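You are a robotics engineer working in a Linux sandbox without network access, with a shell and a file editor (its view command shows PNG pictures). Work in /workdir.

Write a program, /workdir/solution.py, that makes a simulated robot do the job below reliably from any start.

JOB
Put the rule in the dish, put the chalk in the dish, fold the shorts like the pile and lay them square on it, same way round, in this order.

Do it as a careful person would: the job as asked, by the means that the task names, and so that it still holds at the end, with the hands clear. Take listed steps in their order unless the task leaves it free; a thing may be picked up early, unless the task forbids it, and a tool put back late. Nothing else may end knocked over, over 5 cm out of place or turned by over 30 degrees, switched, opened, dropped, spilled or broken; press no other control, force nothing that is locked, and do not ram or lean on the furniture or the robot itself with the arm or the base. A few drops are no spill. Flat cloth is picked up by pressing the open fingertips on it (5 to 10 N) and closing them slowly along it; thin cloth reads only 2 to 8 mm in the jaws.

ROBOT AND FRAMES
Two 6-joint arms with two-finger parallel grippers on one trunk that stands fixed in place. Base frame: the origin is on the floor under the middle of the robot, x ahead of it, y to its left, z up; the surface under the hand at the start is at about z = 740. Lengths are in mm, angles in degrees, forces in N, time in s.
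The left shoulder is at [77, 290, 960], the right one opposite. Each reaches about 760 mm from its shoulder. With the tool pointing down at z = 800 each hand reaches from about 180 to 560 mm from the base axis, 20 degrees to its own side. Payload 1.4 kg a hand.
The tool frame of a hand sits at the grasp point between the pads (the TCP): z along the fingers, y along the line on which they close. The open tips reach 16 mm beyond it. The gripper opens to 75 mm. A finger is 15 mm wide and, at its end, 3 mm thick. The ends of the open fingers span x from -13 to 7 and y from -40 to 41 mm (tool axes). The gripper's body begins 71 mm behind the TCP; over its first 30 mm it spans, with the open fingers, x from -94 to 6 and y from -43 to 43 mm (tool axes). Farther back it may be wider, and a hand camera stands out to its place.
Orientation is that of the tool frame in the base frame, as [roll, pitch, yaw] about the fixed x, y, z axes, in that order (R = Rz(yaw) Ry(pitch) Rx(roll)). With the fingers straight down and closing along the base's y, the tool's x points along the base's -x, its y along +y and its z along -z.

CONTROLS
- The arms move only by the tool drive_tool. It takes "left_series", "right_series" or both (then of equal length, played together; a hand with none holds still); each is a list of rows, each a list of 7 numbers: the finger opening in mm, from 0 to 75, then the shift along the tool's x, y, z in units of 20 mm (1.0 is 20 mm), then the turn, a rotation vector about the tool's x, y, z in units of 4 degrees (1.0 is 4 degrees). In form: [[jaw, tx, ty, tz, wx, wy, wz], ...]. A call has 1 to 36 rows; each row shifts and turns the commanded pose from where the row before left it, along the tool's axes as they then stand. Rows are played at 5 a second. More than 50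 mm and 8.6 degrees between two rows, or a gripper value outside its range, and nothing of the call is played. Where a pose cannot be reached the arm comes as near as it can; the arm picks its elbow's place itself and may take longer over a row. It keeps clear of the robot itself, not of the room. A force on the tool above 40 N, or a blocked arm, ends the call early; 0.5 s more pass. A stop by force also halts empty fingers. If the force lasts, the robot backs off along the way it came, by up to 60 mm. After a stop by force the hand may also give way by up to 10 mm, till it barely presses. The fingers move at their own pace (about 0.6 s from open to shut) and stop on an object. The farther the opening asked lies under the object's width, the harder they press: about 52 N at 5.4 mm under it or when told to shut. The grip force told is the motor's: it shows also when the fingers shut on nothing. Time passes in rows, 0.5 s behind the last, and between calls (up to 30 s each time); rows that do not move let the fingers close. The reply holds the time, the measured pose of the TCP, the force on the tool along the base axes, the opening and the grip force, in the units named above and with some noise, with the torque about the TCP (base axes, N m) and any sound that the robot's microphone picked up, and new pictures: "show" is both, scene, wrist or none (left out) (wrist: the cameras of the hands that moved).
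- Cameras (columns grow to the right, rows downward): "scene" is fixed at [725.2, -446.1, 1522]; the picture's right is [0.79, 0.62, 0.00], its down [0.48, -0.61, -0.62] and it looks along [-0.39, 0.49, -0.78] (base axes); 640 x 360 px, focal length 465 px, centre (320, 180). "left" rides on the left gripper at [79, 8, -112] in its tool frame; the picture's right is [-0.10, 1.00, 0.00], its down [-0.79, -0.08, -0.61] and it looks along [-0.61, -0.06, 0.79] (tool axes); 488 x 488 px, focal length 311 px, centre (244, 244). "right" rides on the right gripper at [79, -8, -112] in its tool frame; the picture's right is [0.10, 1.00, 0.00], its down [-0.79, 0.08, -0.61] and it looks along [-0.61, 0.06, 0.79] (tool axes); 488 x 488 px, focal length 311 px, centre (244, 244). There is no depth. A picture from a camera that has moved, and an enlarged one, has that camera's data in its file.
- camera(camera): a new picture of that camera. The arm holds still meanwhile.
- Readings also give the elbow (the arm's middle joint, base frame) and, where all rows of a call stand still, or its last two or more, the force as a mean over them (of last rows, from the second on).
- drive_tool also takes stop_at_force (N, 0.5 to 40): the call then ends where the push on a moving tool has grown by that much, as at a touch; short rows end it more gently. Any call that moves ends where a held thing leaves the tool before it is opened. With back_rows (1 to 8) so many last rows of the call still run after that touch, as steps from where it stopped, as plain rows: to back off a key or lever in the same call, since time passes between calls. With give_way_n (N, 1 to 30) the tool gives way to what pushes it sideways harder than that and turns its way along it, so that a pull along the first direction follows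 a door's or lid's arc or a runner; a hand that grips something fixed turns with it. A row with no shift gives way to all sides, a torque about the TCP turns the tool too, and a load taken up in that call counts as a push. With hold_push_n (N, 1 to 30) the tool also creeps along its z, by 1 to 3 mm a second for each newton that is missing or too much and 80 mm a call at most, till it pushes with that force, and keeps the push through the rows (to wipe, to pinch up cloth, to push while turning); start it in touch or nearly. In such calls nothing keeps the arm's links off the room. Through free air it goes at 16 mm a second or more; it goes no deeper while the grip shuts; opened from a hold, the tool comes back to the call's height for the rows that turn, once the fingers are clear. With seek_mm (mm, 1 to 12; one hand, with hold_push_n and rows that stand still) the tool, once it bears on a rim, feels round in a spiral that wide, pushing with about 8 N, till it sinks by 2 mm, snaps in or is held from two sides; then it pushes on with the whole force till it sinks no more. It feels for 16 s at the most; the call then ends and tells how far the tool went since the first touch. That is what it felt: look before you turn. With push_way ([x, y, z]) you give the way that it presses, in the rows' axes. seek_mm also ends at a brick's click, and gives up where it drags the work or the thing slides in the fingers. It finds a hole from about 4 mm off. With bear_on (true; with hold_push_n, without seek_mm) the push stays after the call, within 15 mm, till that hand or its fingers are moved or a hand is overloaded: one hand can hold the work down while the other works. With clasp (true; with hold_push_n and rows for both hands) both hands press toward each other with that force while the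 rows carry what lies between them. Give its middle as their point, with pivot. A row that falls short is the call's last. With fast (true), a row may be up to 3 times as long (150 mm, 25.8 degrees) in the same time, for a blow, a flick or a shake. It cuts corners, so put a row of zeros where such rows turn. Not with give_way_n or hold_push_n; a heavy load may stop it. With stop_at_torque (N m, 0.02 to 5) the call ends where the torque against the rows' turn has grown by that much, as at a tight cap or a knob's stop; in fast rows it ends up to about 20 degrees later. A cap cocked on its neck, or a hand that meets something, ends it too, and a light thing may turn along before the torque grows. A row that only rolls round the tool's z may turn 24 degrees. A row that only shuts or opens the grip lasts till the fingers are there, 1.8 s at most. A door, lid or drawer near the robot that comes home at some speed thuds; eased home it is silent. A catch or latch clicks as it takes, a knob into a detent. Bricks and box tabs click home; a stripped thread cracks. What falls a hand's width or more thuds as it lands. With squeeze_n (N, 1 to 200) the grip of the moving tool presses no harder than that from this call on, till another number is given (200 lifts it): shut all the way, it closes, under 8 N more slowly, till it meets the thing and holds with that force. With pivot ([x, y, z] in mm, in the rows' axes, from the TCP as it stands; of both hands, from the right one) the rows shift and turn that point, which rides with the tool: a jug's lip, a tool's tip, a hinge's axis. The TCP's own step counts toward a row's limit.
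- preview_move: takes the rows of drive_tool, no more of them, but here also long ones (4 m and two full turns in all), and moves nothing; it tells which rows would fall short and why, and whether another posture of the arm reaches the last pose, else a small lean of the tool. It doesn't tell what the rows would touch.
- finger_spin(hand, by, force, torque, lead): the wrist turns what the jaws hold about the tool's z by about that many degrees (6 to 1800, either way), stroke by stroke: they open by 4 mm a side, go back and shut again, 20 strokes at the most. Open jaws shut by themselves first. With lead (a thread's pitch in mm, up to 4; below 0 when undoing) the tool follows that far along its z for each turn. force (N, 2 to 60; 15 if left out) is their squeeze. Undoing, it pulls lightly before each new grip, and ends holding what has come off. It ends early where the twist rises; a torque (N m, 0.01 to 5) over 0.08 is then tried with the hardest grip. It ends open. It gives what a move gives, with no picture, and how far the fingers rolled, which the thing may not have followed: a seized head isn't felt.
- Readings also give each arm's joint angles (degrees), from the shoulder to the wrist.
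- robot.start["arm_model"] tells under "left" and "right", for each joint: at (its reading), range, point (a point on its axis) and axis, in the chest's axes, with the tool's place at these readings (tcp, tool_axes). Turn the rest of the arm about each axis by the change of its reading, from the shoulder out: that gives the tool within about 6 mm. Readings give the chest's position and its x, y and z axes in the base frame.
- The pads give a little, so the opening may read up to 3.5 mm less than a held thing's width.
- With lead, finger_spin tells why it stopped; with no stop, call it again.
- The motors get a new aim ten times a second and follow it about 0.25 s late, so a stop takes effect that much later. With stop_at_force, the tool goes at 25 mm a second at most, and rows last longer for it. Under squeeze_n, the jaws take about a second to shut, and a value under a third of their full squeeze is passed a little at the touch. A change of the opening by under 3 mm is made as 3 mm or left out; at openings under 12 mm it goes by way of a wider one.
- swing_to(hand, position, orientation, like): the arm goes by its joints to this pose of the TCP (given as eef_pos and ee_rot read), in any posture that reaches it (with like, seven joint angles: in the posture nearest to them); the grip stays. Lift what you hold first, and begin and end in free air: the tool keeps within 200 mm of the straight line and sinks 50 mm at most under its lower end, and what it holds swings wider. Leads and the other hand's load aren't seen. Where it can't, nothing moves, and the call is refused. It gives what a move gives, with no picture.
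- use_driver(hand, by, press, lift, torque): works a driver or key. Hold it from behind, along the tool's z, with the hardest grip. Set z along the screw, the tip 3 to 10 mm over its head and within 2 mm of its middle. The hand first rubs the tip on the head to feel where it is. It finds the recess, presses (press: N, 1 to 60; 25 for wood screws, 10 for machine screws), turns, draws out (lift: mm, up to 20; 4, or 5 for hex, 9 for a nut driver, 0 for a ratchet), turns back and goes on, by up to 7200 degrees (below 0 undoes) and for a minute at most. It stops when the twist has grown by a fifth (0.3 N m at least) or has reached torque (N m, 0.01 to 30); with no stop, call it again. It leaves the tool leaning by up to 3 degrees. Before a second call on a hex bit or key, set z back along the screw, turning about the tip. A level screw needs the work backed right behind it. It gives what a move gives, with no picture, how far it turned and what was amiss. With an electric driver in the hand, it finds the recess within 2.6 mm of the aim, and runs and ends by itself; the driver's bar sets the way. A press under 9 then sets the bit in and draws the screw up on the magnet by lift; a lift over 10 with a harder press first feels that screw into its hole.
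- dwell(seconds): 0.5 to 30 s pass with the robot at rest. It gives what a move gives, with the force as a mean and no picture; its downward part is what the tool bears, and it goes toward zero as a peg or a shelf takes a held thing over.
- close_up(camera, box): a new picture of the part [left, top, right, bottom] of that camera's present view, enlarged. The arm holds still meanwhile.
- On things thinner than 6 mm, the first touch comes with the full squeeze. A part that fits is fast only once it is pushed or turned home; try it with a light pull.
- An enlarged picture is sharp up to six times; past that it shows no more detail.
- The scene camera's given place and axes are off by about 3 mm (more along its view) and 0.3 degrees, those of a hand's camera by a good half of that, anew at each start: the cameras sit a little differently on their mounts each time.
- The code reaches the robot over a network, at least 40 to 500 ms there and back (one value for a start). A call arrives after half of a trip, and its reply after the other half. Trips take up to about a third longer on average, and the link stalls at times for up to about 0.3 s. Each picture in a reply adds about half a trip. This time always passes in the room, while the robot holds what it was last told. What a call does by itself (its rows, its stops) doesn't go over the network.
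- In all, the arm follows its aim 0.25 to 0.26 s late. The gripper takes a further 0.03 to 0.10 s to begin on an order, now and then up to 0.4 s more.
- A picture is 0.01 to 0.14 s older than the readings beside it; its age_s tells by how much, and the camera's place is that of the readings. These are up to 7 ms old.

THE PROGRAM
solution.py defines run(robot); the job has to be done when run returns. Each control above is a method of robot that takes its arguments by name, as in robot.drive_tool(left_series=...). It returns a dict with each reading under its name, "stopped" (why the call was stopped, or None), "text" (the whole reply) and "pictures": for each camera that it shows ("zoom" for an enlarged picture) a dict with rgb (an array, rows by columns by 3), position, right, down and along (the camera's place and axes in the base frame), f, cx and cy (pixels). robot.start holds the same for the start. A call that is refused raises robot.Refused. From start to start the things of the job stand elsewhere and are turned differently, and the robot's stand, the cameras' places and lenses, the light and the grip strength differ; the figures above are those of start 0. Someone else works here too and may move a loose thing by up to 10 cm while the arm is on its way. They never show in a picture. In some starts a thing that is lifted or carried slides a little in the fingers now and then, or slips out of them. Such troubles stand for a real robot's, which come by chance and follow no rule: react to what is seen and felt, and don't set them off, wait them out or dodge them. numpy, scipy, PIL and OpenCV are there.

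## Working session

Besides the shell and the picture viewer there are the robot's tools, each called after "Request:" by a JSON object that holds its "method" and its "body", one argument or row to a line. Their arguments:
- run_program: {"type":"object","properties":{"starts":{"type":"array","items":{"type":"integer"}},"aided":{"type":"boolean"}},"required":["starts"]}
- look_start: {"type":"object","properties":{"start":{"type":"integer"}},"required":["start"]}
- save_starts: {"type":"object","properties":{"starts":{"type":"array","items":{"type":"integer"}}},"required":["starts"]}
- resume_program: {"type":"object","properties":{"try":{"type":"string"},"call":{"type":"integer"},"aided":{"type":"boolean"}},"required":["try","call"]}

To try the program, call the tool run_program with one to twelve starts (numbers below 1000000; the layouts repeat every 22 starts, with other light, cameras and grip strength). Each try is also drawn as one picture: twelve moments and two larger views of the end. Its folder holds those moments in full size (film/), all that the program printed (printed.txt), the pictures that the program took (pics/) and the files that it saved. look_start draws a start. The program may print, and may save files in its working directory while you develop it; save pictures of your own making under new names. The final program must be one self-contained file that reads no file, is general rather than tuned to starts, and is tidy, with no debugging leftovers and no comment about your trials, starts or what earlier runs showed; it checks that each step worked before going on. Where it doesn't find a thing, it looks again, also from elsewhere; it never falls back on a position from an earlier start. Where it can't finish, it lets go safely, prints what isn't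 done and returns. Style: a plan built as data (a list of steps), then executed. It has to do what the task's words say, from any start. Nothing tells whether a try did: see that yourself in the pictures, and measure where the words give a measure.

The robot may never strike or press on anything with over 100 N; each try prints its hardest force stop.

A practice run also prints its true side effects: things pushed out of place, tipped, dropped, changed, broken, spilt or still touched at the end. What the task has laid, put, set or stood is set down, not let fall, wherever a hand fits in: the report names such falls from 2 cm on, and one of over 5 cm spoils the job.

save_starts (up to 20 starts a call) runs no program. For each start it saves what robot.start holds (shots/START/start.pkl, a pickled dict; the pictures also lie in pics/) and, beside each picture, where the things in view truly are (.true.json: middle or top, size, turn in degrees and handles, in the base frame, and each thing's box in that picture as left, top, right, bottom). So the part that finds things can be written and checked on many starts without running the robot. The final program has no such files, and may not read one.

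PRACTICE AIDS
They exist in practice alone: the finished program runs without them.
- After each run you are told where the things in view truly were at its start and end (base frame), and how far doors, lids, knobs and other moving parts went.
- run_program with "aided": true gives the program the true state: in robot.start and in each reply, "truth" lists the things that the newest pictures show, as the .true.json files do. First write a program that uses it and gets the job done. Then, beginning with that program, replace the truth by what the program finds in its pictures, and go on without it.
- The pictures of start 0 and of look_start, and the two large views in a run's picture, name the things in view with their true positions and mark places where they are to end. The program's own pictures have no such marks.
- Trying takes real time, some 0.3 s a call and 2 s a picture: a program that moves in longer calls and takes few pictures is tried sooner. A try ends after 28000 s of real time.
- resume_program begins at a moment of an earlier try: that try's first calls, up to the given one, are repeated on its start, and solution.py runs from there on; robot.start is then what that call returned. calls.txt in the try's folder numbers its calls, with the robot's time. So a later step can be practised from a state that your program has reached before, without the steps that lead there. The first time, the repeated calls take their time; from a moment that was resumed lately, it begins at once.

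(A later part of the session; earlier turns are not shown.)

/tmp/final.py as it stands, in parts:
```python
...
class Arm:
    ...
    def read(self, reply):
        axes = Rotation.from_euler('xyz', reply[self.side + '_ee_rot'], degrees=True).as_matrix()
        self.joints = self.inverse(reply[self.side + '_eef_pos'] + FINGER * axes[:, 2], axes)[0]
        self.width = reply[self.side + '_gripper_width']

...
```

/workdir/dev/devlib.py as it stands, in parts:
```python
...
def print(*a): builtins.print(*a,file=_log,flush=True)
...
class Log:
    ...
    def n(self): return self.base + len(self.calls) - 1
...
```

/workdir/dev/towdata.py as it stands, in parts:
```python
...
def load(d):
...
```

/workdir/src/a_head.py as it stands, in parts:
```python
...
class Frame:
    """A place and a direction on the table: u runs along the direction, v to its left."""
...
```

View /workdir/view/s.png

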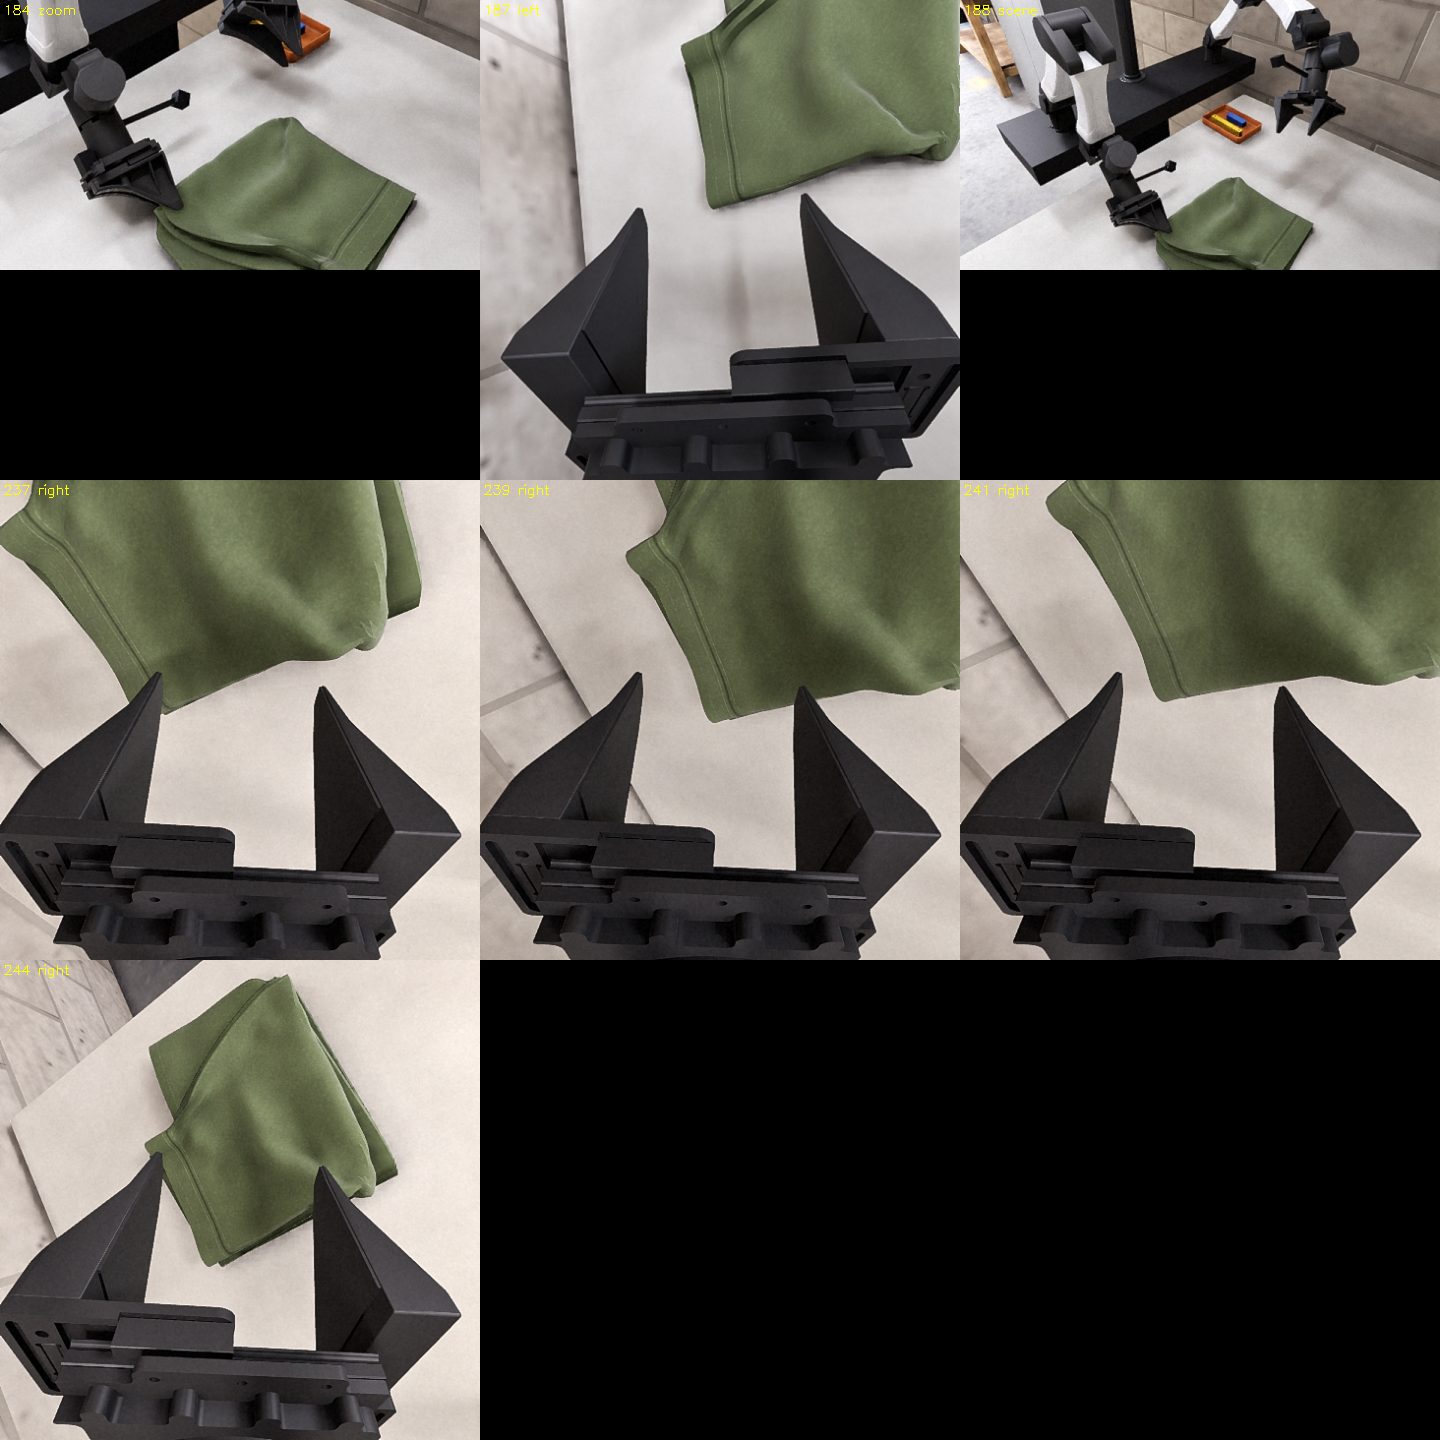

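```bash
cd /workdir && cat > dev/t73.py <<'E'
exec(open('/workdir/dev/off.py').read())
import glob,re
for d in sorted(sum([glob.glob('/workdir/runs/%s_start*'%a) for a in sys.argv[1:]],[])):
    try:
        txt=open(d+'/my.txt').read()
        a=int(re.search(r'checkpoint make_way call (\d+)',txt)[1]); b=int(re.search(r'checkpoint fold_across call (\d+)',txt)[1]); L=pickle.load(open(d+'/log.pkl','rb'))
        h=re.findall(r'track \d+ \S+ \S+ \S+ -> F\((.*?)\) .* truth (\[\[.*?\]\])\n(?:locate_halved|make_way)',txt)[-1]
    except Exception as e: continue
    f=np.array(h[0].split(),float); f=Frame(f[:2],f[2])
    W=[(i,r['left_gripper_width'],r['right_gripper_width']) for i in range(a+1,b) for n,kw,r in [L[i]] if 'left_gripper_width' in r]
    wl=[w for i,w,_ in W if w<20]; wr=[w for i,_,w in W if w<20]
    s2=re.search(r'S2 result .* corners (\[\[.*?\]\]) own (\[\[.*?\]\]) top (\S+)',txt); C=np.array(eval(s2[1])); sp=C[np.argmax(C@[-1,1])]
    m=re.search(r'LAID corners (\[\[.*?\]\]) own (\[\[.*?\]\]) z (\[.*?\]) top (\S+)',txt)
    e=''
    if m: C2=np.array(eval(m[1])); e=f'{C2[np.argmax(C2@[-1,1])]} top {m[4]}'
    print(d[-12:],'wl %.1f %.1f wr %.1f %.1f'%(wl[0],wl[-1],wr[0],wr[-1]),'neck v',eval(h[1])[4][1],'S2 spine end',sp,'top',s2[3],'| laid',e)
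E
python3 dev/t73.py 042 043 044 045 046 047 048 049 050 051 052 053 054 055 056 057
```

```text
/042_start11 wl 11.6 11.6 wr 12.2 7.9 neck v -10 S2 spine end [-271   -2] top 779.0 | laid [-279  -21] top 806.0
/042_start12 wl 12.2 9.9 wr 11.6 9.5 neck v -3 S2 spine end [-246    6] top 790.0 | laid [-274   -4] top 804.0
/042_start14 wl 8.8 7.8 wr 10.9 8.8 neck v -3 S2 spine end [-263   -7] top 784.0 | laid [-271   -1] top 807.0
/042_start16 wl 10.3 8.1 wr 11.6 9.2 neck v -3 S2 spine end [-251  -12] top 786.0 | laid [-257   -4] top 812.0
/042_start17 wl 10.8 10.0 wr 11.2 9.2 neck v -10 S2 spine end [-266    5] top 782.0 | laid [-268   -5] top 799.0
/042_start18 wl 12.4 10.2 wr 13.3 7.8 neck v -10 S2 spine end [-270    6] top 778.0 | laid [-263    1] top 808.0
/042_start19 wl 11.8 9.5 wr 10.6 9.5 neck v -10 S2 spine end [-271   -1] top 786.0 | laid [-277  -10] top 800.0
s/042_start4 wl 10.9 9.2 wr 10.6 8.4 neck v -5 S2 spine end [-262  -10] top 789.0 | laid [-266  -14] top 804.0
/042_start40 wl 8.2 6.1 wr 13.3 9.2 neck v -11 S2 spine end [-270  -13] top 782.0 | laid [-266  -14] top 804.0
/042_start62 wl 6.1 6.1 wr 11.3 9.6 neck v -2 S2 spine end [-268    0] top 782.0 | laid [-268   -6] top 810.0
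s/042_start7 wl 6.5 6.2 wr 11.3 9.2 neck v -14 S2 spine end [-274    6] top 782.0 | laid [-261  -10] top 800.0
s/042_start9 wl 7.5 6.6 wr 12.0 10.2 neck v -15 S2 spine end [-278    5] top 788.0 | laid [-274  -21] top 809.0
s/043_start0 wl 12.8 6.1 wr 11.5 8.0 neck v -9 S2 spine end [-263    5] top 782.0 | laid [-266   -1] top 810.0
/043_start12 wl 11.2 9.2 wr 10.9 7.1 neck v -12 S2 spine end [-267   -1] top 786.0 | laid [-267   -5] top 801.0
/043_start15 wl 7.5 6.5 wr 11.4 7.3 neck v -4 S2 spine end [-268  -11] top 781.0 | laid [-269  -12] top 803.0
/043_start17 wl 10.4 10.0 wr 11.2 9.2 neck v -1 S2 spine end [-254    8] top 784.0 | laid [-257    4] top 812.0
/043_start19 wl 11.0 9.1 wr 12.2 7.2 neck v -17 S2 spine end [-274   -1] top 783.0 | laid [-268  -14] top 804.0
s/043_start2 wl 12.4 10.8 wr 12.4 7.6 neck v -20 S2 spine end [-255    3] top 785.0 | laid [-254   -4] top 817.0
/043_start20 wl 10.4 7.7 wr 10.6 9.2 neck v -5 S2 spine end [-237    5] top 786.0 | laid [-233   15] top 814.0
/043_start21 wl 10.9 10.2 wr 11.3 9.4 neck v -6 S2 spine end [-258    4] top 789.0 | laid [-242   10] top 810.0
/043_start40 wl 12.9 8.2 wr 10.5 7.5 neck v 2 S2 spine end [-266  -10] top 778.0 | laid [-270   -8] top 809.0
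s/043_start5 wl 6.8 6.5 wr 11.6 8.2 neck v 4 S2 spine end [-266  -10] top 782.0 | laid [-252   -5] top 807.0
s/043_start7 wl 7.8 6.8 wr 10.8 8.9 neck v -5 S2 spine end [-261  -10] top 781.0 | laid [-256   -4] top 807.0
s/043_start9 wl 12.3 10.5 wr 13.2 8.7 neck v -7 S2 spine end [-268   -6] top 787.0 | laid [-267  -10] top 812.0
/044_start12 wl 11.2 9.2 wr 10.5 8.8 neck v -3 S2 spine end [-266   -8] top 787.0 | laid 
/044_start15 wl 12.8 10.3 wr 11.2 9.2 neck v -1 S2 spine end [-261    5] top 785.0 | laid 
/044_start40 wl 6.5 6.1 wr 9.5 9.5 neck v 4 S2 spine end [-260    4] top 777.0 | laid 
s/049_start0 wl 12.5 11.2 wr 10.9 9.3 neck v -7 S2 spine end [-258    2] top 783.0 | laid [-265   -5] top 813.0
/049_start12 wl 11.6 9.2 wr 9.9 8.8 neck v -16 S2 spine end [-267   15] top 787.0 | laid [-282    3] top 804.0
/049_start15 wl 13.6 8.1 wr 11.0 10.4 neck v -8 S2 spine end [-264    9] top 784.0 | laid [-267    2] top 804.0
/049_start17 wl 9.2 6.8 wr 10.0 8.0 neck v -15 S2 spine end [-267    0] top 781.0 | laid [-262  -12] top 809.0
/049_start19 wl 10.3 6.8 wr 10.6 8.4 neck v -21 S2 spine end [-255    7] top 787.0 | laid [-264   -6] top 803.0
s/049_start2 wl 8.8 6.8 wr 12.8 10.4 neck v -11 S2 spine end [-266   -4] top 787.0 | laid [-279  -11] top 799.0
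/049_start20 wl 12.2 11.0 wr 12.1 9.2 neck v 0 S2 spine end [-263    1] top 783.0 | laid [-259   -3] top 807.0
/049_start21 wl 10.2 7.9 wr 11.0 8.9 neck v -14 S2 spine end [-269   -7] top 785.0 | laid [-252   -5] top 810.0
/049_start40 wl 11.9 6.5 wr 11.2 8.2 neck v -2 S2 spine end [-270   -4] top 780.0 | laid [-270   -6] top 804.0
s/049_start5 wl 11.9 10.5 wr 11.6 9.2 neck v 1 S2 spine end [-265   -2] top 784.0 | laid [-261   -3] top 811.0
s/049_start7 wl 10.5 8.9 wr 11.9 9.7 neck v -4 S2 spine end [-260   -1] top 779.0 | laid [-251   -2] top 810.0
s/049_start9 wl 9.0 7.8 wr 11.4 8.7 neck v -8 S2 spine end [-270   -3] top 788.0 | laid [-273  -19] top 803.0
s/050_start0 wl 12.2 11.8 wr 12.2 7.7 neck v -4 S2 spine end [-252    5] top 784.0 | laid [-261  -14] top 809.0
/050_start12 wl 10.9 9.9 wr 13.9 11.6 neck v -18 S2 spine end [-257   -3] top 787.0 | laid [-274  -21] top 807.0
/050_start15 wl 9.1 8.2 wr 13.0 9.0 neck v 1 S2 spine end [-260    0] top 784.0 | laid [-264   11] top 804.0
/050_start17 wl 10.4 8.8 wr 10.0 7.6 neck v -9 S2 spine end [-256   -5] top 784.0 | laid [-256   -7] top 809.0
/050_start19 wl 11.4 6.8 wr 11.0 8.4 neck v -17 S2 spine end [-273    1] top 784.0 | laid [-282  -38] top 803.0
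s/050_start2 wl 11.6 10.4 wr 10.8 10.4 neck v -9 S2 spine end [-253   12] top 784.0 | laid [-259   -4] top 807.0
/050_start20 wl 11.3 7.6 wr 11.9 7.6 neck v 0 S2 spine end [-243   -4] top 783.0 | laid [-243    9] top 804.0
/050_start21 wl 10.2 7.9 wr 11.3 9.8 neck v -7 S2 spine end [-241    6] top 785.0 | laid [-246   20] top 804.0
/050_start40 wl 15.0 7.1 wr 12.6 10.2 neck v -1 S2 spine end [-263   -2] top 778.0 | laid [-264  -19] top 805.0
s/050_start5 wl 10.9 9.2 wr 12.2 8.8 neck v -2 S2 spine end [-257   -1] top 783.0 | laid [-254    2] top 813.0
s/050_start7 wl 12.2 10.8 wr 10.0 8.1 neck v -6 S2 spine end [-257   -4] top 777.0 | laid [-263   -4] top 810.0
s/050_start9 wl 10.2 7.5 wr 11.4 8.1 neck v -3 S2 spine end [-267   -5] top 787.0 | laid [-277  -31] top 811.0
/054_start12 wl 10.5 8.5 wr 11.9 8.5 neck v -3 S2 spine end [-254  -21] top 799.0 | laid [-275  -19] top 826.0
/054_start17 wl 11.2 10.4 wr 11.2 7.6 neck v -3 S2 spine end [-257   -3] top 783.0 | laid [-284  -14] top 799.0
/054_start19 wl 9.5 9.5 wr 11.8 9.5 neck v -11 S2 spine end [-253   -3] top 785.0 | laid [-277  -24] top 816.0
s/054_start2 wl 14.8 10.8 wr 11.2 10.8 neck v -4 S2 spine end [-264    0] top 785.0 | laid [-274   -2] top 808.0
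/054_start20 wl 11.5 9.9 wr 11.5 9.7 neck v 5 S2 spine end [-255    7] top 780.0 | laid [-275   -7] top 810.0
/054_start21 wl 9.2 8.0 wr 10.8 9.0 neck v -13 S2 spine end [-266   -7] top 785.0 | laid [-273  -13] top 809.0
/054_start34 wl 9.4 8.2 wr 12.1 10.1 neck v -5 S2 spine end [-247    1] top 782.0 | laid [-280   -3] top 810.0
/054_start39 wl 11.2 8.2 wr 11.6 7.2 neck v -18 S2 spine end [-272    4] top 784.0 | laid [-263   -8] top 802.0
/054_start40 wl 8.5 6.5 wr 12.2 9.5 neck v -1 S2 spine end [-278   -4] top 780.0 | laid [-283  -12] top 805.0
/054_start43 wl 11.7 10.4 wr 11.4 10.8 neck v -3 S2 spine end [-252   -6] top 787.0 | laid [-275   -7] top 802.0
s/054_start8 wl 12.3 12.1 wr 11.9 7.9 neck v -4 S2 spine end [-266    6] top 781.0 | laid [-295  -16] top 803.0
s/054_start9 wl 10.2 7.5 wr 11.1 9.0 neck v 0 S2 spine end [-270   -4] top 788.0 | laid [-279  -14] top 811.0
/055_start34 wl 12.1 10.5 wr 12.5 9.4 neck v -9 S2 spine end [-246    7] top 784.0 | laid [-281   -4] top 805.0
/055_start40 wl 10.5 9.9 wr 12.2 10.5 neck v 2 S2 spine end [-260    6] top 778.0 | laid [-274  -12] top 808.0
/055_start45 wl 10.9 10.4 wr 10.7 8.1 neck v -19 S2 spine end [-251   -2] top 780.0 | laid [-268  -20] top 801.0
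/055_start47 wl 9.6 9.6 wr 11.3 7.5 neck v -15 S2 spine end [-257    6] top 781.0 | laid [-259  -16] top 809.0
/055_start48 wl 10.9 9.6 wr 10.9 9.2 neck v -24 S2 spine end [-263   14] top 789.0 | laid [-285  -18] top 801.0
/055_start50 wl 11.7 7.0 wr 11.2 8.8 neck v 2 S2 spine end [-251   -4] top 791.0 | laid [-268  -12] top 812.0
/055_start52 wl 12.3 11.4 wr 10.6 7.5 neck v -2 S2 spine end [-256    4] top 784.0 | laid [-278  -14] top 811.0
/055_start54 wl 12.0 10.0 wr 12.8 9.5 neck v -2 S2 spine end [-250    0] top 786.0 | laid [-263   -7] top 811.0
/055_start56 wl 10.8 8.1 wr 12.1 10.8 neck v -8 S2 spine end [-251  -13] top 782.0 | laid [-280  -10] top 810.0
/055_start57 wl 10.2 8.0 wr 8.2 6.8 neck v 1 S2 spine end [-261   -1] top 785.0 | laid [-263  -10] top 807.0
/055_start61 wl 10.3 10.1 wr 11.2 9.7 neck v -8 S2 spine end [-255    3] top 782.0 | laid [-261  -13] top 800.0
/055_start62 wl 13.9 11.6 wr 9.6 8.7 neck v 1 S2 spine end [-264   -2] top 778.0 | laid [-258   -3] top 807.0
/056_start12 wl 10.2 9.9 wr 11.6 10.5 neck v -15 S2 spine end [-257    1] top 789.0 | laid [-283  -16] top 804.0
/056_start17 wl 10.8 9.6 wr 12.0 8.4 neck v -4 S2 spine end [-255   -4] top 781.0 | laid [-277   -9] top 802.0
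/056_start43 wl 12.3 11.3 wr 11.4 9.0 neck v -3 S2 spine end [-258    5] top 785.0 | laid [-255   -3] top 807.0
/056_start48 wl 12.5 11.2 wr 11.6 9.6 neck v -15 S2 spine end [-243    7] top 787.0 | laid [-271   -6] top 809.0
/056_start50 wl 11.0 9.5 wr 12.1 7.9 neck v -1 S2 spine end [-244    4] top 789.0 | laid [-258   -1] top 810.0
/056_start55 wl 9.8 8.2 wr 11.2 8.6 neck v 3 S2 spine end [-265    3] top 781.0 | laid [-273  -22] top 803.0
/056_start56 wl 10.8 10.1 wr 11.0 8.4 neck v -17 S2 spine end [-255    2] top 782.0 | laid [-284   -9] top 799.0
/056_start58 wl 11.5 8.1 wr 11.1 10.4 neck v -21 S2 spine end [-272   -7] top 789.0 | laid [-284   -8] top 800.0
/056_start60 wl 14.6 9.5 wr 11.2 9.5 neck v -15 S2 spine end [-256   14] top 783.0 | laid [-281   -5] top 806.0
/056_start63 wl 9.0 6.6 wr 11.2 8.3 neck v 1 S2 spine end [-265  -12] top 782.0 | laid [-266  -15] top 801.0
s/056_start7 wl 10.8 8.4 wr 11.6 10.0 neck v -6 S2 spine end [-244   -6] top 780.0 | laid [-252  -11] top 809.0
s/056_start9 wl 11.7 6.9 wr 11.7 8.7 neck v -5 S2 spine end [-259   -4] top 787.0 | laid [-266  -13] top 813.0
057_start199 wl 11.1 9.7 wr 12.7 9.2 neck v -1 S2 spine end [-261    7] top 781.0 | laid [-279  -15] top 804.0
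057_start202 wl 11.9 9.4 wr 10.8 8.4 neck v -1 S2 spine end [-252   -2] top 780.0 | laid [-265   -9] top 804.0
057_start203 wl 7.7 7.0 wr 11.2 8.5 neck v -14 S2 spine end [-231   16] top 786.0 | laid [-229   10] top 820.0
057_start205 wl 8.8 7.6 wr 11.4 8.4 neck v 0 S2 spine end [-262   -5] top 783.0 | laid [-253   -6] top 804.0
057_start206 wl 11.2 10.7 wr 10.0 9.3 neck v -2 S2 spine end [-252    8] top 781.0 | laid [-280  -15] top 804.0
057_start209 wl 11.3 6.5 wr 11.3 9.4 neck v -24 S2 spine end [-265    2] top 781.0 | laid [-265  -19] top 810.0
057_start210 wl 10.8 9.6 wr 12.0 9.1 neck v 0 S2 spine end [-260   -2] top 783.0 | laid [-266  -18] top 812.0
057_start211 wl 11.5 11.3 wr 9.5 8.5 neck v 6 S2 spine end [-250    7] top 785.0 | laid [-264  -18] top 808.0
057_start212 wl 10.5 9.2 wr 10.8 8.4 neck v -7 S2 spine end [-253   -4] top 784.0 | laid [-267  -14] top 803.0
057_start216 wl 12.4 9.2 wr 10.3 8.1 neck v -2 S2 spine end [-252    1] top 781.0 | laid [-269   -9] top 806.0
057_start217 wl 8.8 6.6 wr 11.7 7.7 neck v -12 S2 spine end [-267   -2] top 782.0 | laid [-269  -14] top 803.0
057_start218 wl 10.6 9.9 wr 11.2 9.2 neck v -14 S2 spine end [-253   -1] top 789.0 | laid [-257   -8] top 802.0
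```

```bash
cd /workdir && cat dev/last.py; python3 dev/last.py 400 057
```

```text
import sys,pickle,glob,numpy as np,cv2
T=[]; w=int(sys.argv[1])
for d in sum([sorted(glob.glob('/workdir/runs/%s_start*'%r)) for r in sys.argv[2:]],[]):
    L=pickle.load(open(d+'/log.pkl','rb')); i=[i for i in range(len(L)) if 'right' in L[i][2].get('pictures',{})][-1]
    im=L[i][2]['pictures']['right']['rgb']; im=cv2.resize(im,(w,int(w*im.shape[0]/im.shape[1])),interpolation=cv2.INTER_AREA)
    cv2.putText(im,d.split('/')[-1].replace('_start',':'),(3,14),0,.5,(255,255,0),1); T.append(im)
cols=min(1600//w,len(T)); T+=[T[0]*0]*(-len(T)%cols)
cv2.imwrite('/workdir/view/s.png',np.vstack([np.hstack(T[k:k+cols]) for k in range(0,len(T),cols)])[...,::-1])
```

View /workdir/view/s.png

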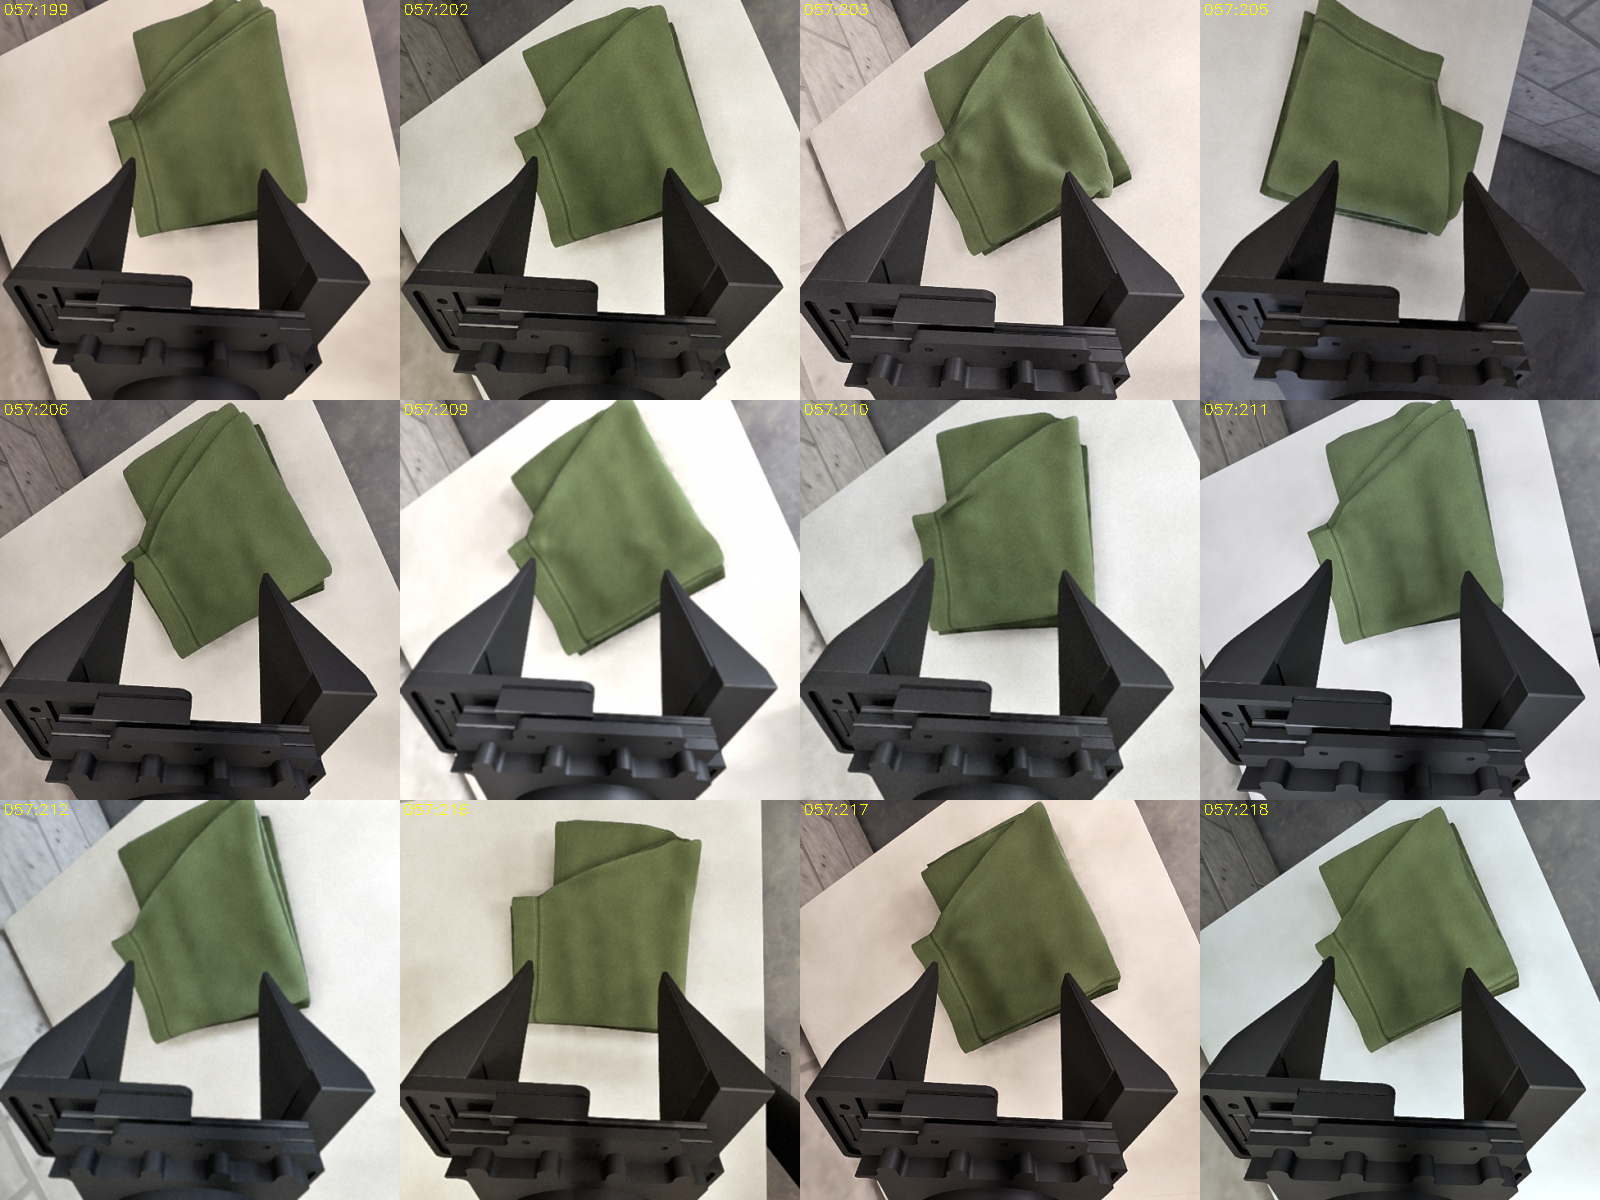

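```bash
cd /workdir && cp -r src dev/src_057 && cat src/*.py > solution.py && python3 -m py_compile solution.py && python3 dev/lint.py solution.py | head -20; grep -n "truth\|open(\|pickle\|imwrite" solution.py; ls runs/057_start203 | head -30
```

```text
unused local .0 in genexpr
unused local .0 in genexpr
unused local .0 in genexpr
unused local .0 in genexpr
unused local .0 in genexpr
unused local .0 in genexpr
unused local .0 in genexpr
unused local .0 in genexpr
unused local .0 in genexpr
unused local .0 in genexpr
unused local .0 in genexpr
unused local balls in look
unused local first in play
unused local step in move
unused local thing in spot
unused local z in spot
unused local sights in find
unused local .0 in genexpr
unused local .0 in genexpr
unused local .0 in genexpr
calls.txt
film
film.png
log.pkl
my.txt
pics
printed.txt
solution.py
state_1035.pkl
state_1466.pkl
state_1872.pkl
state_2182.pkl
state_2902.pkl
state_3181.pkl
state_3413.pkl
state_3424.pkl
state_3902.pkl
state_3995.pkl
state_4624.pkl
state_4816.pkl
state_4880.pkl
```

Request:
{"method": "run_program", "body": {
  "starts": [308,309,310,311,312,313,314,315,316,317,318,319]
}}

```text
start 308: the program ran to its end; ended at 458 s after 245 calls; force stops 0; side effects: none; picture: runs/058_start308/film.png
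truly, at the start (base frame, mm): rule middle [520.0, 260.0, 751.0], turned 97.0 degrees; crew dish top [311.0, 161.0, 744.0], turned -105.0 degrees; chalk middle [643.0, 185.0, 751.0], turned -4.0 degrees; work shorts middle [468.0, -260.0, 743.0], its own corners (two of the hem, then the upper outer ends) [[259.0, 77.0, 746.0], [203.0, -555.0, 746.0], [691.0, -479.0, 747.0], [725.0, -87.0, 751.0]], the middle of its top edge [709.0, -281.0, 742.0], 100% lying open; dish middle [311.0, 161.0, 754.0], turned -105.0 degrees
truly, at the end (base frame, mm): rule middle [300.0, 140.0, 755.0], turned 164.0 degrees; crew dish top [311.0, 161.0, 744.0], turned -105.0 degrees; chalk middle [321.0, 185.0, 755.0], turned -17.0 degrees; work shorts middle [365.0, -761.0, 781.0], its own corners (two of the hem, then the upper outer ends) [[437.0, -916.0, 773.0], [456.0, -930.0, 773.0], [523.0, -811.0, 776.0], [517.0, -803.0, 796.0]], the middle of its top edge [510.0, -616.0, 783.0], 31% lying open; dish middle [311.0, 161.0, 754.0], turned -105.0 degrees; folded shorts middle [391.0, -780.0, 764.0], turned -86.0 degrees; folded shorts middle [372.0, -780.0, 748.0], turned -88.0 degrees
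The job is done.

start 309: the program ran to its end; ended at 371 s after 226 calls; force stops 0; side effects: none; picture: runs/058_start309/film.png
truly, at the start (base frame, mm): rule middle [445.0, 168.0, 751.0], turned -75.0 degrees; crew dish top [302.0, 200.0, 744.0], turned -68.0 degrees; chalk middle [596.0, 211.0, 751.0], turned 155.0 degrees; work shorts middle [468.0, -260.0, 743.0], its own corners (two of the hem, then the upper outer ends) [[259.0, 77.0, 746.0], [203.0, -555.0, 746.0], [691.0, -479.0, 747.0], [725.0, -87.0, 751.0]], the middle of its top edge [709.0, -281.0, 742.0], 100% lying open; dish middle [302.0, 200.0, 754.0], turned -68.0 degrees
truly, at the end (base frame, mm): rule middle [310.0, 178.0, 755.0], turned 22.0 degrees; crew dish top [302.0, 200.0, 744.0], turned -68.0 degrees; chalk middle [299.0, 227.0, 755.0], turned -157.0 degrees; work shorts middle [446.0, -724.0, 782.0], its own corners (two of the hem, then the upper outer ends) [[506.0, -868.0, 773.0], [519.0, -903.0, 768.0], [599.0, -779.0, 774.0], [579.0, -794.0, 792.0]], the middle of its top edge [595.0, -602.0, 789.0], 30% lying open; dish middle [302.0, 200.0, 754.0], turned -68.0 degrees; folded shorts middle [454.0, -746.0, 764.0], turned -94.0 degrees; folded shorts middle [433.0, -741.0, 748.0], turned -96.0 degrees
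The job is done.

start 310: the program ran to its end; ended at 387 s after 224 calls; force stops 0; side effects: none; picture: runs/058_start310/film.png
truly, at the start (base frame, mm): rule middle [495.0, 193.0, 751.0], turned -60.0 degrees; crew dish top [293.0, 205.0, 744.0], turned -95.0 degrees; chalk middle [626.0, 181.0, 751.0], turned 99.0 degrees; work shorts middle [468.0, -260.0, 743.0], its own corners (two of the hem, then the upper outer ends) [[259.0, 77.0, 746.0], [203.0, -555.0, 746.0], [691.0, -479.0, 747.0], [725.0, -87.0, 751.0]], the middle of its top edge [709.0, -281.0, 742.0], 100% lying open; dish middle [293.0, 205.0, 754.0], turned -95.0 degrees
truly, at the end (base frame, mm): rule middle [287.0, 183.0, 755.0], turned -5.0 degrees; crew dish top [293.0, 205.0, 744.0], turned -95.0 degrees; chalk middle [298.0, 229.0, 755.0], turned -4.0 degrees; work shorts middle [462.0, -725.0, 782.0], its own corners (two of the hem, then the upper outer ends) [[553.0, -855.0, 773.0], [567.0, -887.0, 768.0], [621.0, -763.0, 774.0], [608.0, -772.0, 795.0]], the middle of its top edge [598.0, -582.0, 794.0], 31% lying open; dish middle [293.0, 205.0, 754.0], turned -95.0 degrees; folded shorts middle [474.0, -754.0, 764.0], turned -83.0 degrees; folded shorts middle [456.0, -753.0, 748.0], turned -86.0 degrees
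The job is done.

start 311: the program ran to its end; ended at 393 s after 229 calls; force stops 0; side effects: none; picture: runs/058_start311/film.png
truly, at the start (base frame, mm): rule middle [464.0, 37.0, 751.0], turned 146.0 degrees; crew dish top [281.0, 158.0, 744.0], turned -112.0 degrees; chalk middle [546.0, 201.0, 751.0], turned -170.0 degrees; work shorts middle [418.0, -310.0, 743.0], its own corners (two of the hem, then the upper outer ends) [[209.0, 27.0, 746.0], [153.0, -605.0, 746.0], [641.0, -528.0, 747.0], [675.0, -137.0, 751.0]], the middle of its top edge [659.0, -331.0, 742.0], 100% lying open; dish middle [281.0, 158.0, 754.0], turned -112.0 degrees
truly, at the end (base frame, mm): rule middle [273.0, 136.0, 755.0], turned 157.0 degrees; crew dish top [281.0, 158.0, 744.0], turned -112.0 degrees; chalk middle [293.0, 183.0, 755.0], turned 159.0 degrees; work shorts middle [403.0, -791.0, 782.0], its own corners (two of the hem, then the upper outer ends) [[475.0, -917.0, 773.0], [491.0, -953.0, 771.0], [559.0, -841.0, 773.0], [546.0, -855.0, 794.0]], the middle of its top edge [551.0, -661.0, 792.0], 30% lying open; dish middle [281.0, 158.0, 754.0], turned -112.0 degrees; folded shorts middle [414.0, -811.0, 764.0], turned -84.0 degrees; folded shorts middle [396.0, -811.0, 748.0], turned -87.0 degrees
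The job is done.

start 312: the program ran to its end; ended at 517 s after 253 calls; force stops 0; side effects: none; picture: runs/058_start312/film.png
truly, at the start (base frame, mm): rule middle [508.0, 259.0, 751.0], turned -159.0 degrees; crew dish top [315.0, 178.0, 744.0], turned -119.0 degrees; chalk middle [603.0, 122.0, 751.0], turned -26.0 degrees; work shorts middle [468.0, -260.0, 743.0], its own corners (two of the hem, then the upper outer ends) [[259.0, 77.0, 746.0], [203.0, -555.0, 746.0], [691.0, -479.0, 747.0], [725.0, -87.0, 751.0]], the middle of its top edge [709.0, -281.0, 742.0], 100% lying open; dish middle [315.0, 178.0, 754.0], turned -119.0 degrees
truly, at the end (base frame, mm): rule middle [304.0, 159.0, 755.0], turned 150.0 degrees; crew dish top [315.0, 178.0, 744.0], turned -119.0 degrees; chalk middle [332.0, 195.0, 755.0], turned -30.0 degrees; work shorts middle [417.0, -773.0, 782.0], its own corners (two of the hem, then the upper outer ends) [[475.0, -925.0, 773.0], [485.0, -955.0, 770.0], [567.0, -834.0, 775.0], [557.0, -830.0, 795.0]], the middle of its top edge [565.0, -640.0, 784.0], 30% lying open; dish middle [315.0, 178.0, 754.0], turned -119.0 degrees; folded shorts middle [429.0, -788.0, 764.0], turned -95.0 degrees; folded shorts middle [410.0, -781.0, 748.0], turned -98.0 degrees
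The job is done.

start 313: the program ran to its end; ended at 397 s after 233 calls; force stops 0; side effects: none; picture: runs/058_start313/film.png
truly, at the start (base frame, mm): rule middle [437.0, 162.0, 751.0], turned -77.0 degrees; crew dish top [286.0, 146.0, 744.0], turned -92.0 degrees; chalk middle [559.0, 124.0, 751.0], turned 128.0 degrees; work shorts middle [468.0, -310.0, 743.0], its own corners (two of the hem, then the upper outer ends) [[259.0, 27.0, 746.0], [203.0, -605.0, 746.0], [691.0, -528.0, 747.0], [725.0, -137.0, 751.0]], the middle of its top edge [709.0, -331.0, 742.0], 100% lying open; dish middle [286.0, 146.0, 754.0], turned -92.0 degrees
truly, at the end (base frame, mm): rule middle [284.0, 125.0, 755.0], turned -2.0 degrees; crew dish top [287.0, 146.0, 744.0], turned -92.0 degrees; chalk middle [289.0, 172.0, 755.0], turned 178.0 degrees; work shorts middle [479.0, -806.0, 782.0], its own corners (two of the hem, then the upper outer ends) [[570.0, -933.0, 773.0], [587.0, -959.0, 766.0], [632.0, -853.0, 775.0], [625.0, -858.0, 794.0]], the middle of its top edge [615.0, -665.0, 789.0], 29% lying open; dish middle [287.0, 146.0, 754.0], turned -92.0 degrees; folded shorts middle [495.0, -812.0, 764.0], turned -82.0 degrees; folded shorts middle [477.0, -811.0, 748.0], turned -84.0 degrees
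The job is done.

start 314: the program ran to its end; ended at 463 s after 225 calls; force stops 0; side effects: none; picture: runs/058_start314/film.png
truly, at the start (base frame, mm): rule middle [520.0, 220.0, 751.0], turned -138.0 degrees; crew dish top [286.0, 237.0, 744.0], turned -90.0 degrees; chalk middle [699.0, 60.0, 751.0], turned -175.0 degrees; work shorts middle [468.0, -210.0, 743.0], its own corners (two of the hem, then the upper outer ends) [[259.0, 127.0, 746.0], [203.0, -505.0, 746.0], [691.0, -429.0, 747.0], [725.0, -37.0, 751.0]], the middle of its top edge [709.0, -231.0, 742.0], 100% lying open; dish middle [286.0, 237.0, 754.0], turned -90.0 degrees
truly, at the end (base frame, mm): rule middle [284.0, 215.0, 755.0], turned -179.0 degrees; crew dish top [286.0, 237.0, 744.0], turned -90.0 degrees; chalk middle [295.0, 261.0, 755.0], turned 180.0 degrees; work shorts middle [426.0, -713.0, 782.0], its own corners (two of the hem, then the upper outer ends) [[492.0, -862.0, 773.0], [500.0, -893.0, 772.0], [578.0, -772.0, 776.0], [564.0, -777.0, 796.0]], the middle of its top edge [580.0, -585.0, 791.0], 31% lying open; dish middle [286.0, 237.0, 754.0], turned -90.0 degrees; folded shorts middle [446.0, -730.0, 764.0], turned -95.0 degrees; folded shorts middle [427.0, -723.0, 748.0], turned -98.0 degrees
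The job is done.

start 315: the program ran to its end; ended at 408 s after 249 calls; force stops 0; side effects: none; picture: runs/058_start315/film.png
truly, at the start (base frame, mm): rule middle [421.0, 63.0, 751.0], turned -83.0 degrees; crew dish top [242.0, 111.0, 744.0], turned -93.0 degrees; chalk middle [566.0, 84.0, 751.0], turned 22.0 degrees; work shorts middle [418.0, -310.0, 743.0], its own corners (two of the hem, then the upper outer ends) [[209.0, 27.0, 746.0], [153.0, -605.0, 746.0], [641.0, -528.0, 747.0], [675.0, -137.0, 751.0]], the middle of its top edge [659.0, -331.0, 742.0], 100% lying open; dish middle [242.0, 111.0, 754.0], turned -93.0 degrees
truly, at the end (base frame, mm): rule middle [253.0, 88.0, 755.0], turned -3.0 degrees; crew dish top [242.0, 111.0, 744.0], turned -93.0 degrees; chalk middle [275.0, 136.0, 755.0], turned -2.0 degrees; work shorts middle [449.0, -809.0, 782.0], its own corners (two of the hem, then the upper outer ends) [[516.0, -963.0, 774.0], [532.0, -973.0, 784.0], [607.0, -853.0, 772.0], [593.0, -884.0, 783.0]], the middle of its top edge [600.0, -689.0, 792.0], 30% lying open; dish middle [242.0, 111.0, 754.0], turned -93.0 degrees; folded shorts middle [457.0, -823.0, 764.0], turned -87.0 degrees; folded shorts middle [438.0, -825.0, 748.0], turned -90.0 degrees
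The job is done.

start 316: the program ran to its end; ended at 472 s after 228 calls; force stops 0; side effects: none; picture: runs/058_start316/film.png
truly, at the start (base frame, mm): rule middle [501.0, 187.0, 751.0], turned -96.0 degrees; crew dish top [354.0, 227.0, 744.0], turned -69.0 degrees; chalk middle [657.0, 239.0, 751.0], turned 46.0 degrees; work shorts middle [518.0, -210.0, 743.0], its own corners (two of the hem, then the upper outer ends) [[309.0, 127.0, 746.0], [253.0, -505.0, 746.0], [741.0, -429.0, 747.0], [775.0, -37.0, 751.0]], the middle of its top edge [759.0, -231.0, 742.0], 100% lying open; dish middle [354.0, 227.0, 754.0], turned -69.0 degrees
truly, at the end (base frame, mm): rule middle [360.0, 205.0, 755.0], turned 21.0 degrees; crew dish top [354.0, 227.0, 744.0], turned -69.0 degrees; chalk middle [345.0, 246.0, 755.0], turned 21.0 degrees; work shorts middle [437.0, -727.0, 782.0], its own corners (two of the hem, then the upper outer ends) [[506.0, -868.0, 773.0], [526.0, -906.0, 770.0], [593.0, -784.0, 776.0], [582.0, -769.0, 792.0]], the middle of its top edge [579.0, -587.0, 780.0], 31% lying open; dish middle [354.0, 227.0, 754.0], turned -69.0 degrees; folded shorts middle [456.0, -749.0, 764.0], turned -89.0 degrees; folded shorts middle [437.0, -752.0, 748.0], turned -91.0 degrees
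The job is done.

start 317: the program ran to its end; ended at 430 s after 231 calls; force stops 0; side effects: none; picture: runs/058_start317/film.png
truly, at the start (base frame, mm): rule middle [462.0, 168.0, 751.0], turned -143.0 degrees; crew dish top [298.0, 225.0, 744.0], turned -97.0 degrees; chalk middle [536.0, 282.0, 751.0], turned 98.0 degrees; work shorts middle [468.0, -210.0, 743.0], its own corners (two of the hem, then the upper outer ends) [[259.0, 127.0, 746.0], [203.0, -505.0, 746.0], [691.0, -429.0, 747.0], [725.0, -37.0, 751.0]], the middle of its top edge [709.0, -231.0, 742.0], 100% lying open; dish middle [298.0, 225.0, 754.0], turned -97.0 degrees
truly, at the end (base frame, mm): rule middle [294.0, 204.0, 755.0], turned 173.0 degrees; crew dish top [298.0, 225.0, 744.0], turned -97.0 degrees; chalk middle [304.0, 247.0, 755.0], turned 173.0 degrees; work shorts middle [480.0, -723.0, 782.0], its own corners (two of the hem, then the upper outer ends) [[548.0, -874.0, 773.0], [574.0, -888.0, 776.0], [641.0, -759.0, 774.0], [637.0, -761.0, 795.0]], the middle of its top edge [616.0, -571.0, 788.0], 31% lying open; dish middle [298.0, 225.0, 754.0], turned -97.0 degrees; folded shorts middle [497.0, -740.0, 764.0], turned -84.0 degrees; folded shorts middle [479.0, -740.0, 748.0], turned -86.0 degrees
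The job is done.

start 318: the program ran to its end; ended at 405 s after 222 calls; force stops 0; side effects: none; picture: runs/058_start318/film.png
truly, at the start (base frame, mm): rule middle [484.0, 188.0, 751.0], turned -86.0 degrees; crew dish top [304.0, 177.0, 744.0], turned -68.0 degrees; chalk middle [659.0, 54.0, 751.0], turned -69.0 degrees; work shorts middle [468.0, -260.0, 743.0], its own corners (two of the hem, then the upper outer ends) [[259.0, 77.0, 746.0], [203.0, -555.0, 746.0], [691.0, -479.0, 747.0], [725.0, -87.0, 751.0]], the middle of its top edge [709.0, -281.0, 742.0], 100% lying open; dish middle [304.0, 177.0, 754.0], turned -68.0 degrees
truly, at the end (base frame, mm): rule middle [309.0, 159.0, 755.0], turned 22.0 degrees; crew dish top [304.0, 177.0, 744.0], turned -68.0 degrees; chalk middle [295.0, 201.0, 755.0], turned 22.0 degrees; work shorts middle [509.0, -770.0, 782.0], its own corners (two of the hem, then the upper outer ends) [[580.0, -908.0, 773.0], [595.0, -943.0, 760.0], [667.0, -823.0, 775.0], [659.0, -810.0, 795.0]], the middle of its top edge [651.0, -627.0, 780.0], 31% lying open; dish middle [304.0, 177.0, 754.0], turned -68.0 degrees; folded shorts middle [522.0, -780.0, 764.0], turned -82.0 degrees; folded shorts middle [504.0, -779.0, 748.0], turned -85.0 degrees
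The job is done.

start 319: the program ran to its end; ended at 421 s after 229 calls; force stops 0; side effects: none; picture: runs/058_start319/film.png
truly, at the start (base frame, mm): rule middle [431.0, 55.0, 751.0], turned -59.0 degrees; crew dish top [268.0, 128.0, 744.0], turned -81.0 degrees; chalk middle [546.0, 155.0, 751.0], turned 177.0 degrees; work shorts middle [418.0, -310.0, 743.0], its own corners (two of the hem, then the upper outer ends) [[209.0, 27.0, 746.0], [153.0, -605.0, 746.0], [641.0, -529.0, 747.0], [675.0, -137.0, 751.0]], the middle of its top edge [659.0, -331.0, 742.0], 100% lying open; dish middle [268.0, 128.0, 754.0], turned -81.0 degrees
truly, at the end (base frame, mm): rule middle [277.0, 109.0, 755.0], turned 8.0 degrees; crew dish top [268.0, 128.0, 744.0], turned -81.0 degrees; chalk middle [271.0, 155.0, 755.0], turned -171.0 degrees; work shorts middle [363.0, -807.0, 782.0], its own corners (two of the hem, then the upper outer ends) [[439.0, -946.0, 773.0], [453.0, -978.0, 769.0], [522.0, -849.0, 776.0], [515.0, -852.0, 798.0]], the middle of its top edge [502.0, -660.0, 788.0], 31% lying open; dish middle [268.0, 128.0, 754.0], turned -81.0 degrees; folded shorts middle [382.0, -818.0, 764.0], turned -83.0 degrees; folded shorts middle [364.0, -818.0, 748.0], turned -86.0 degrees
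The job is done.
```

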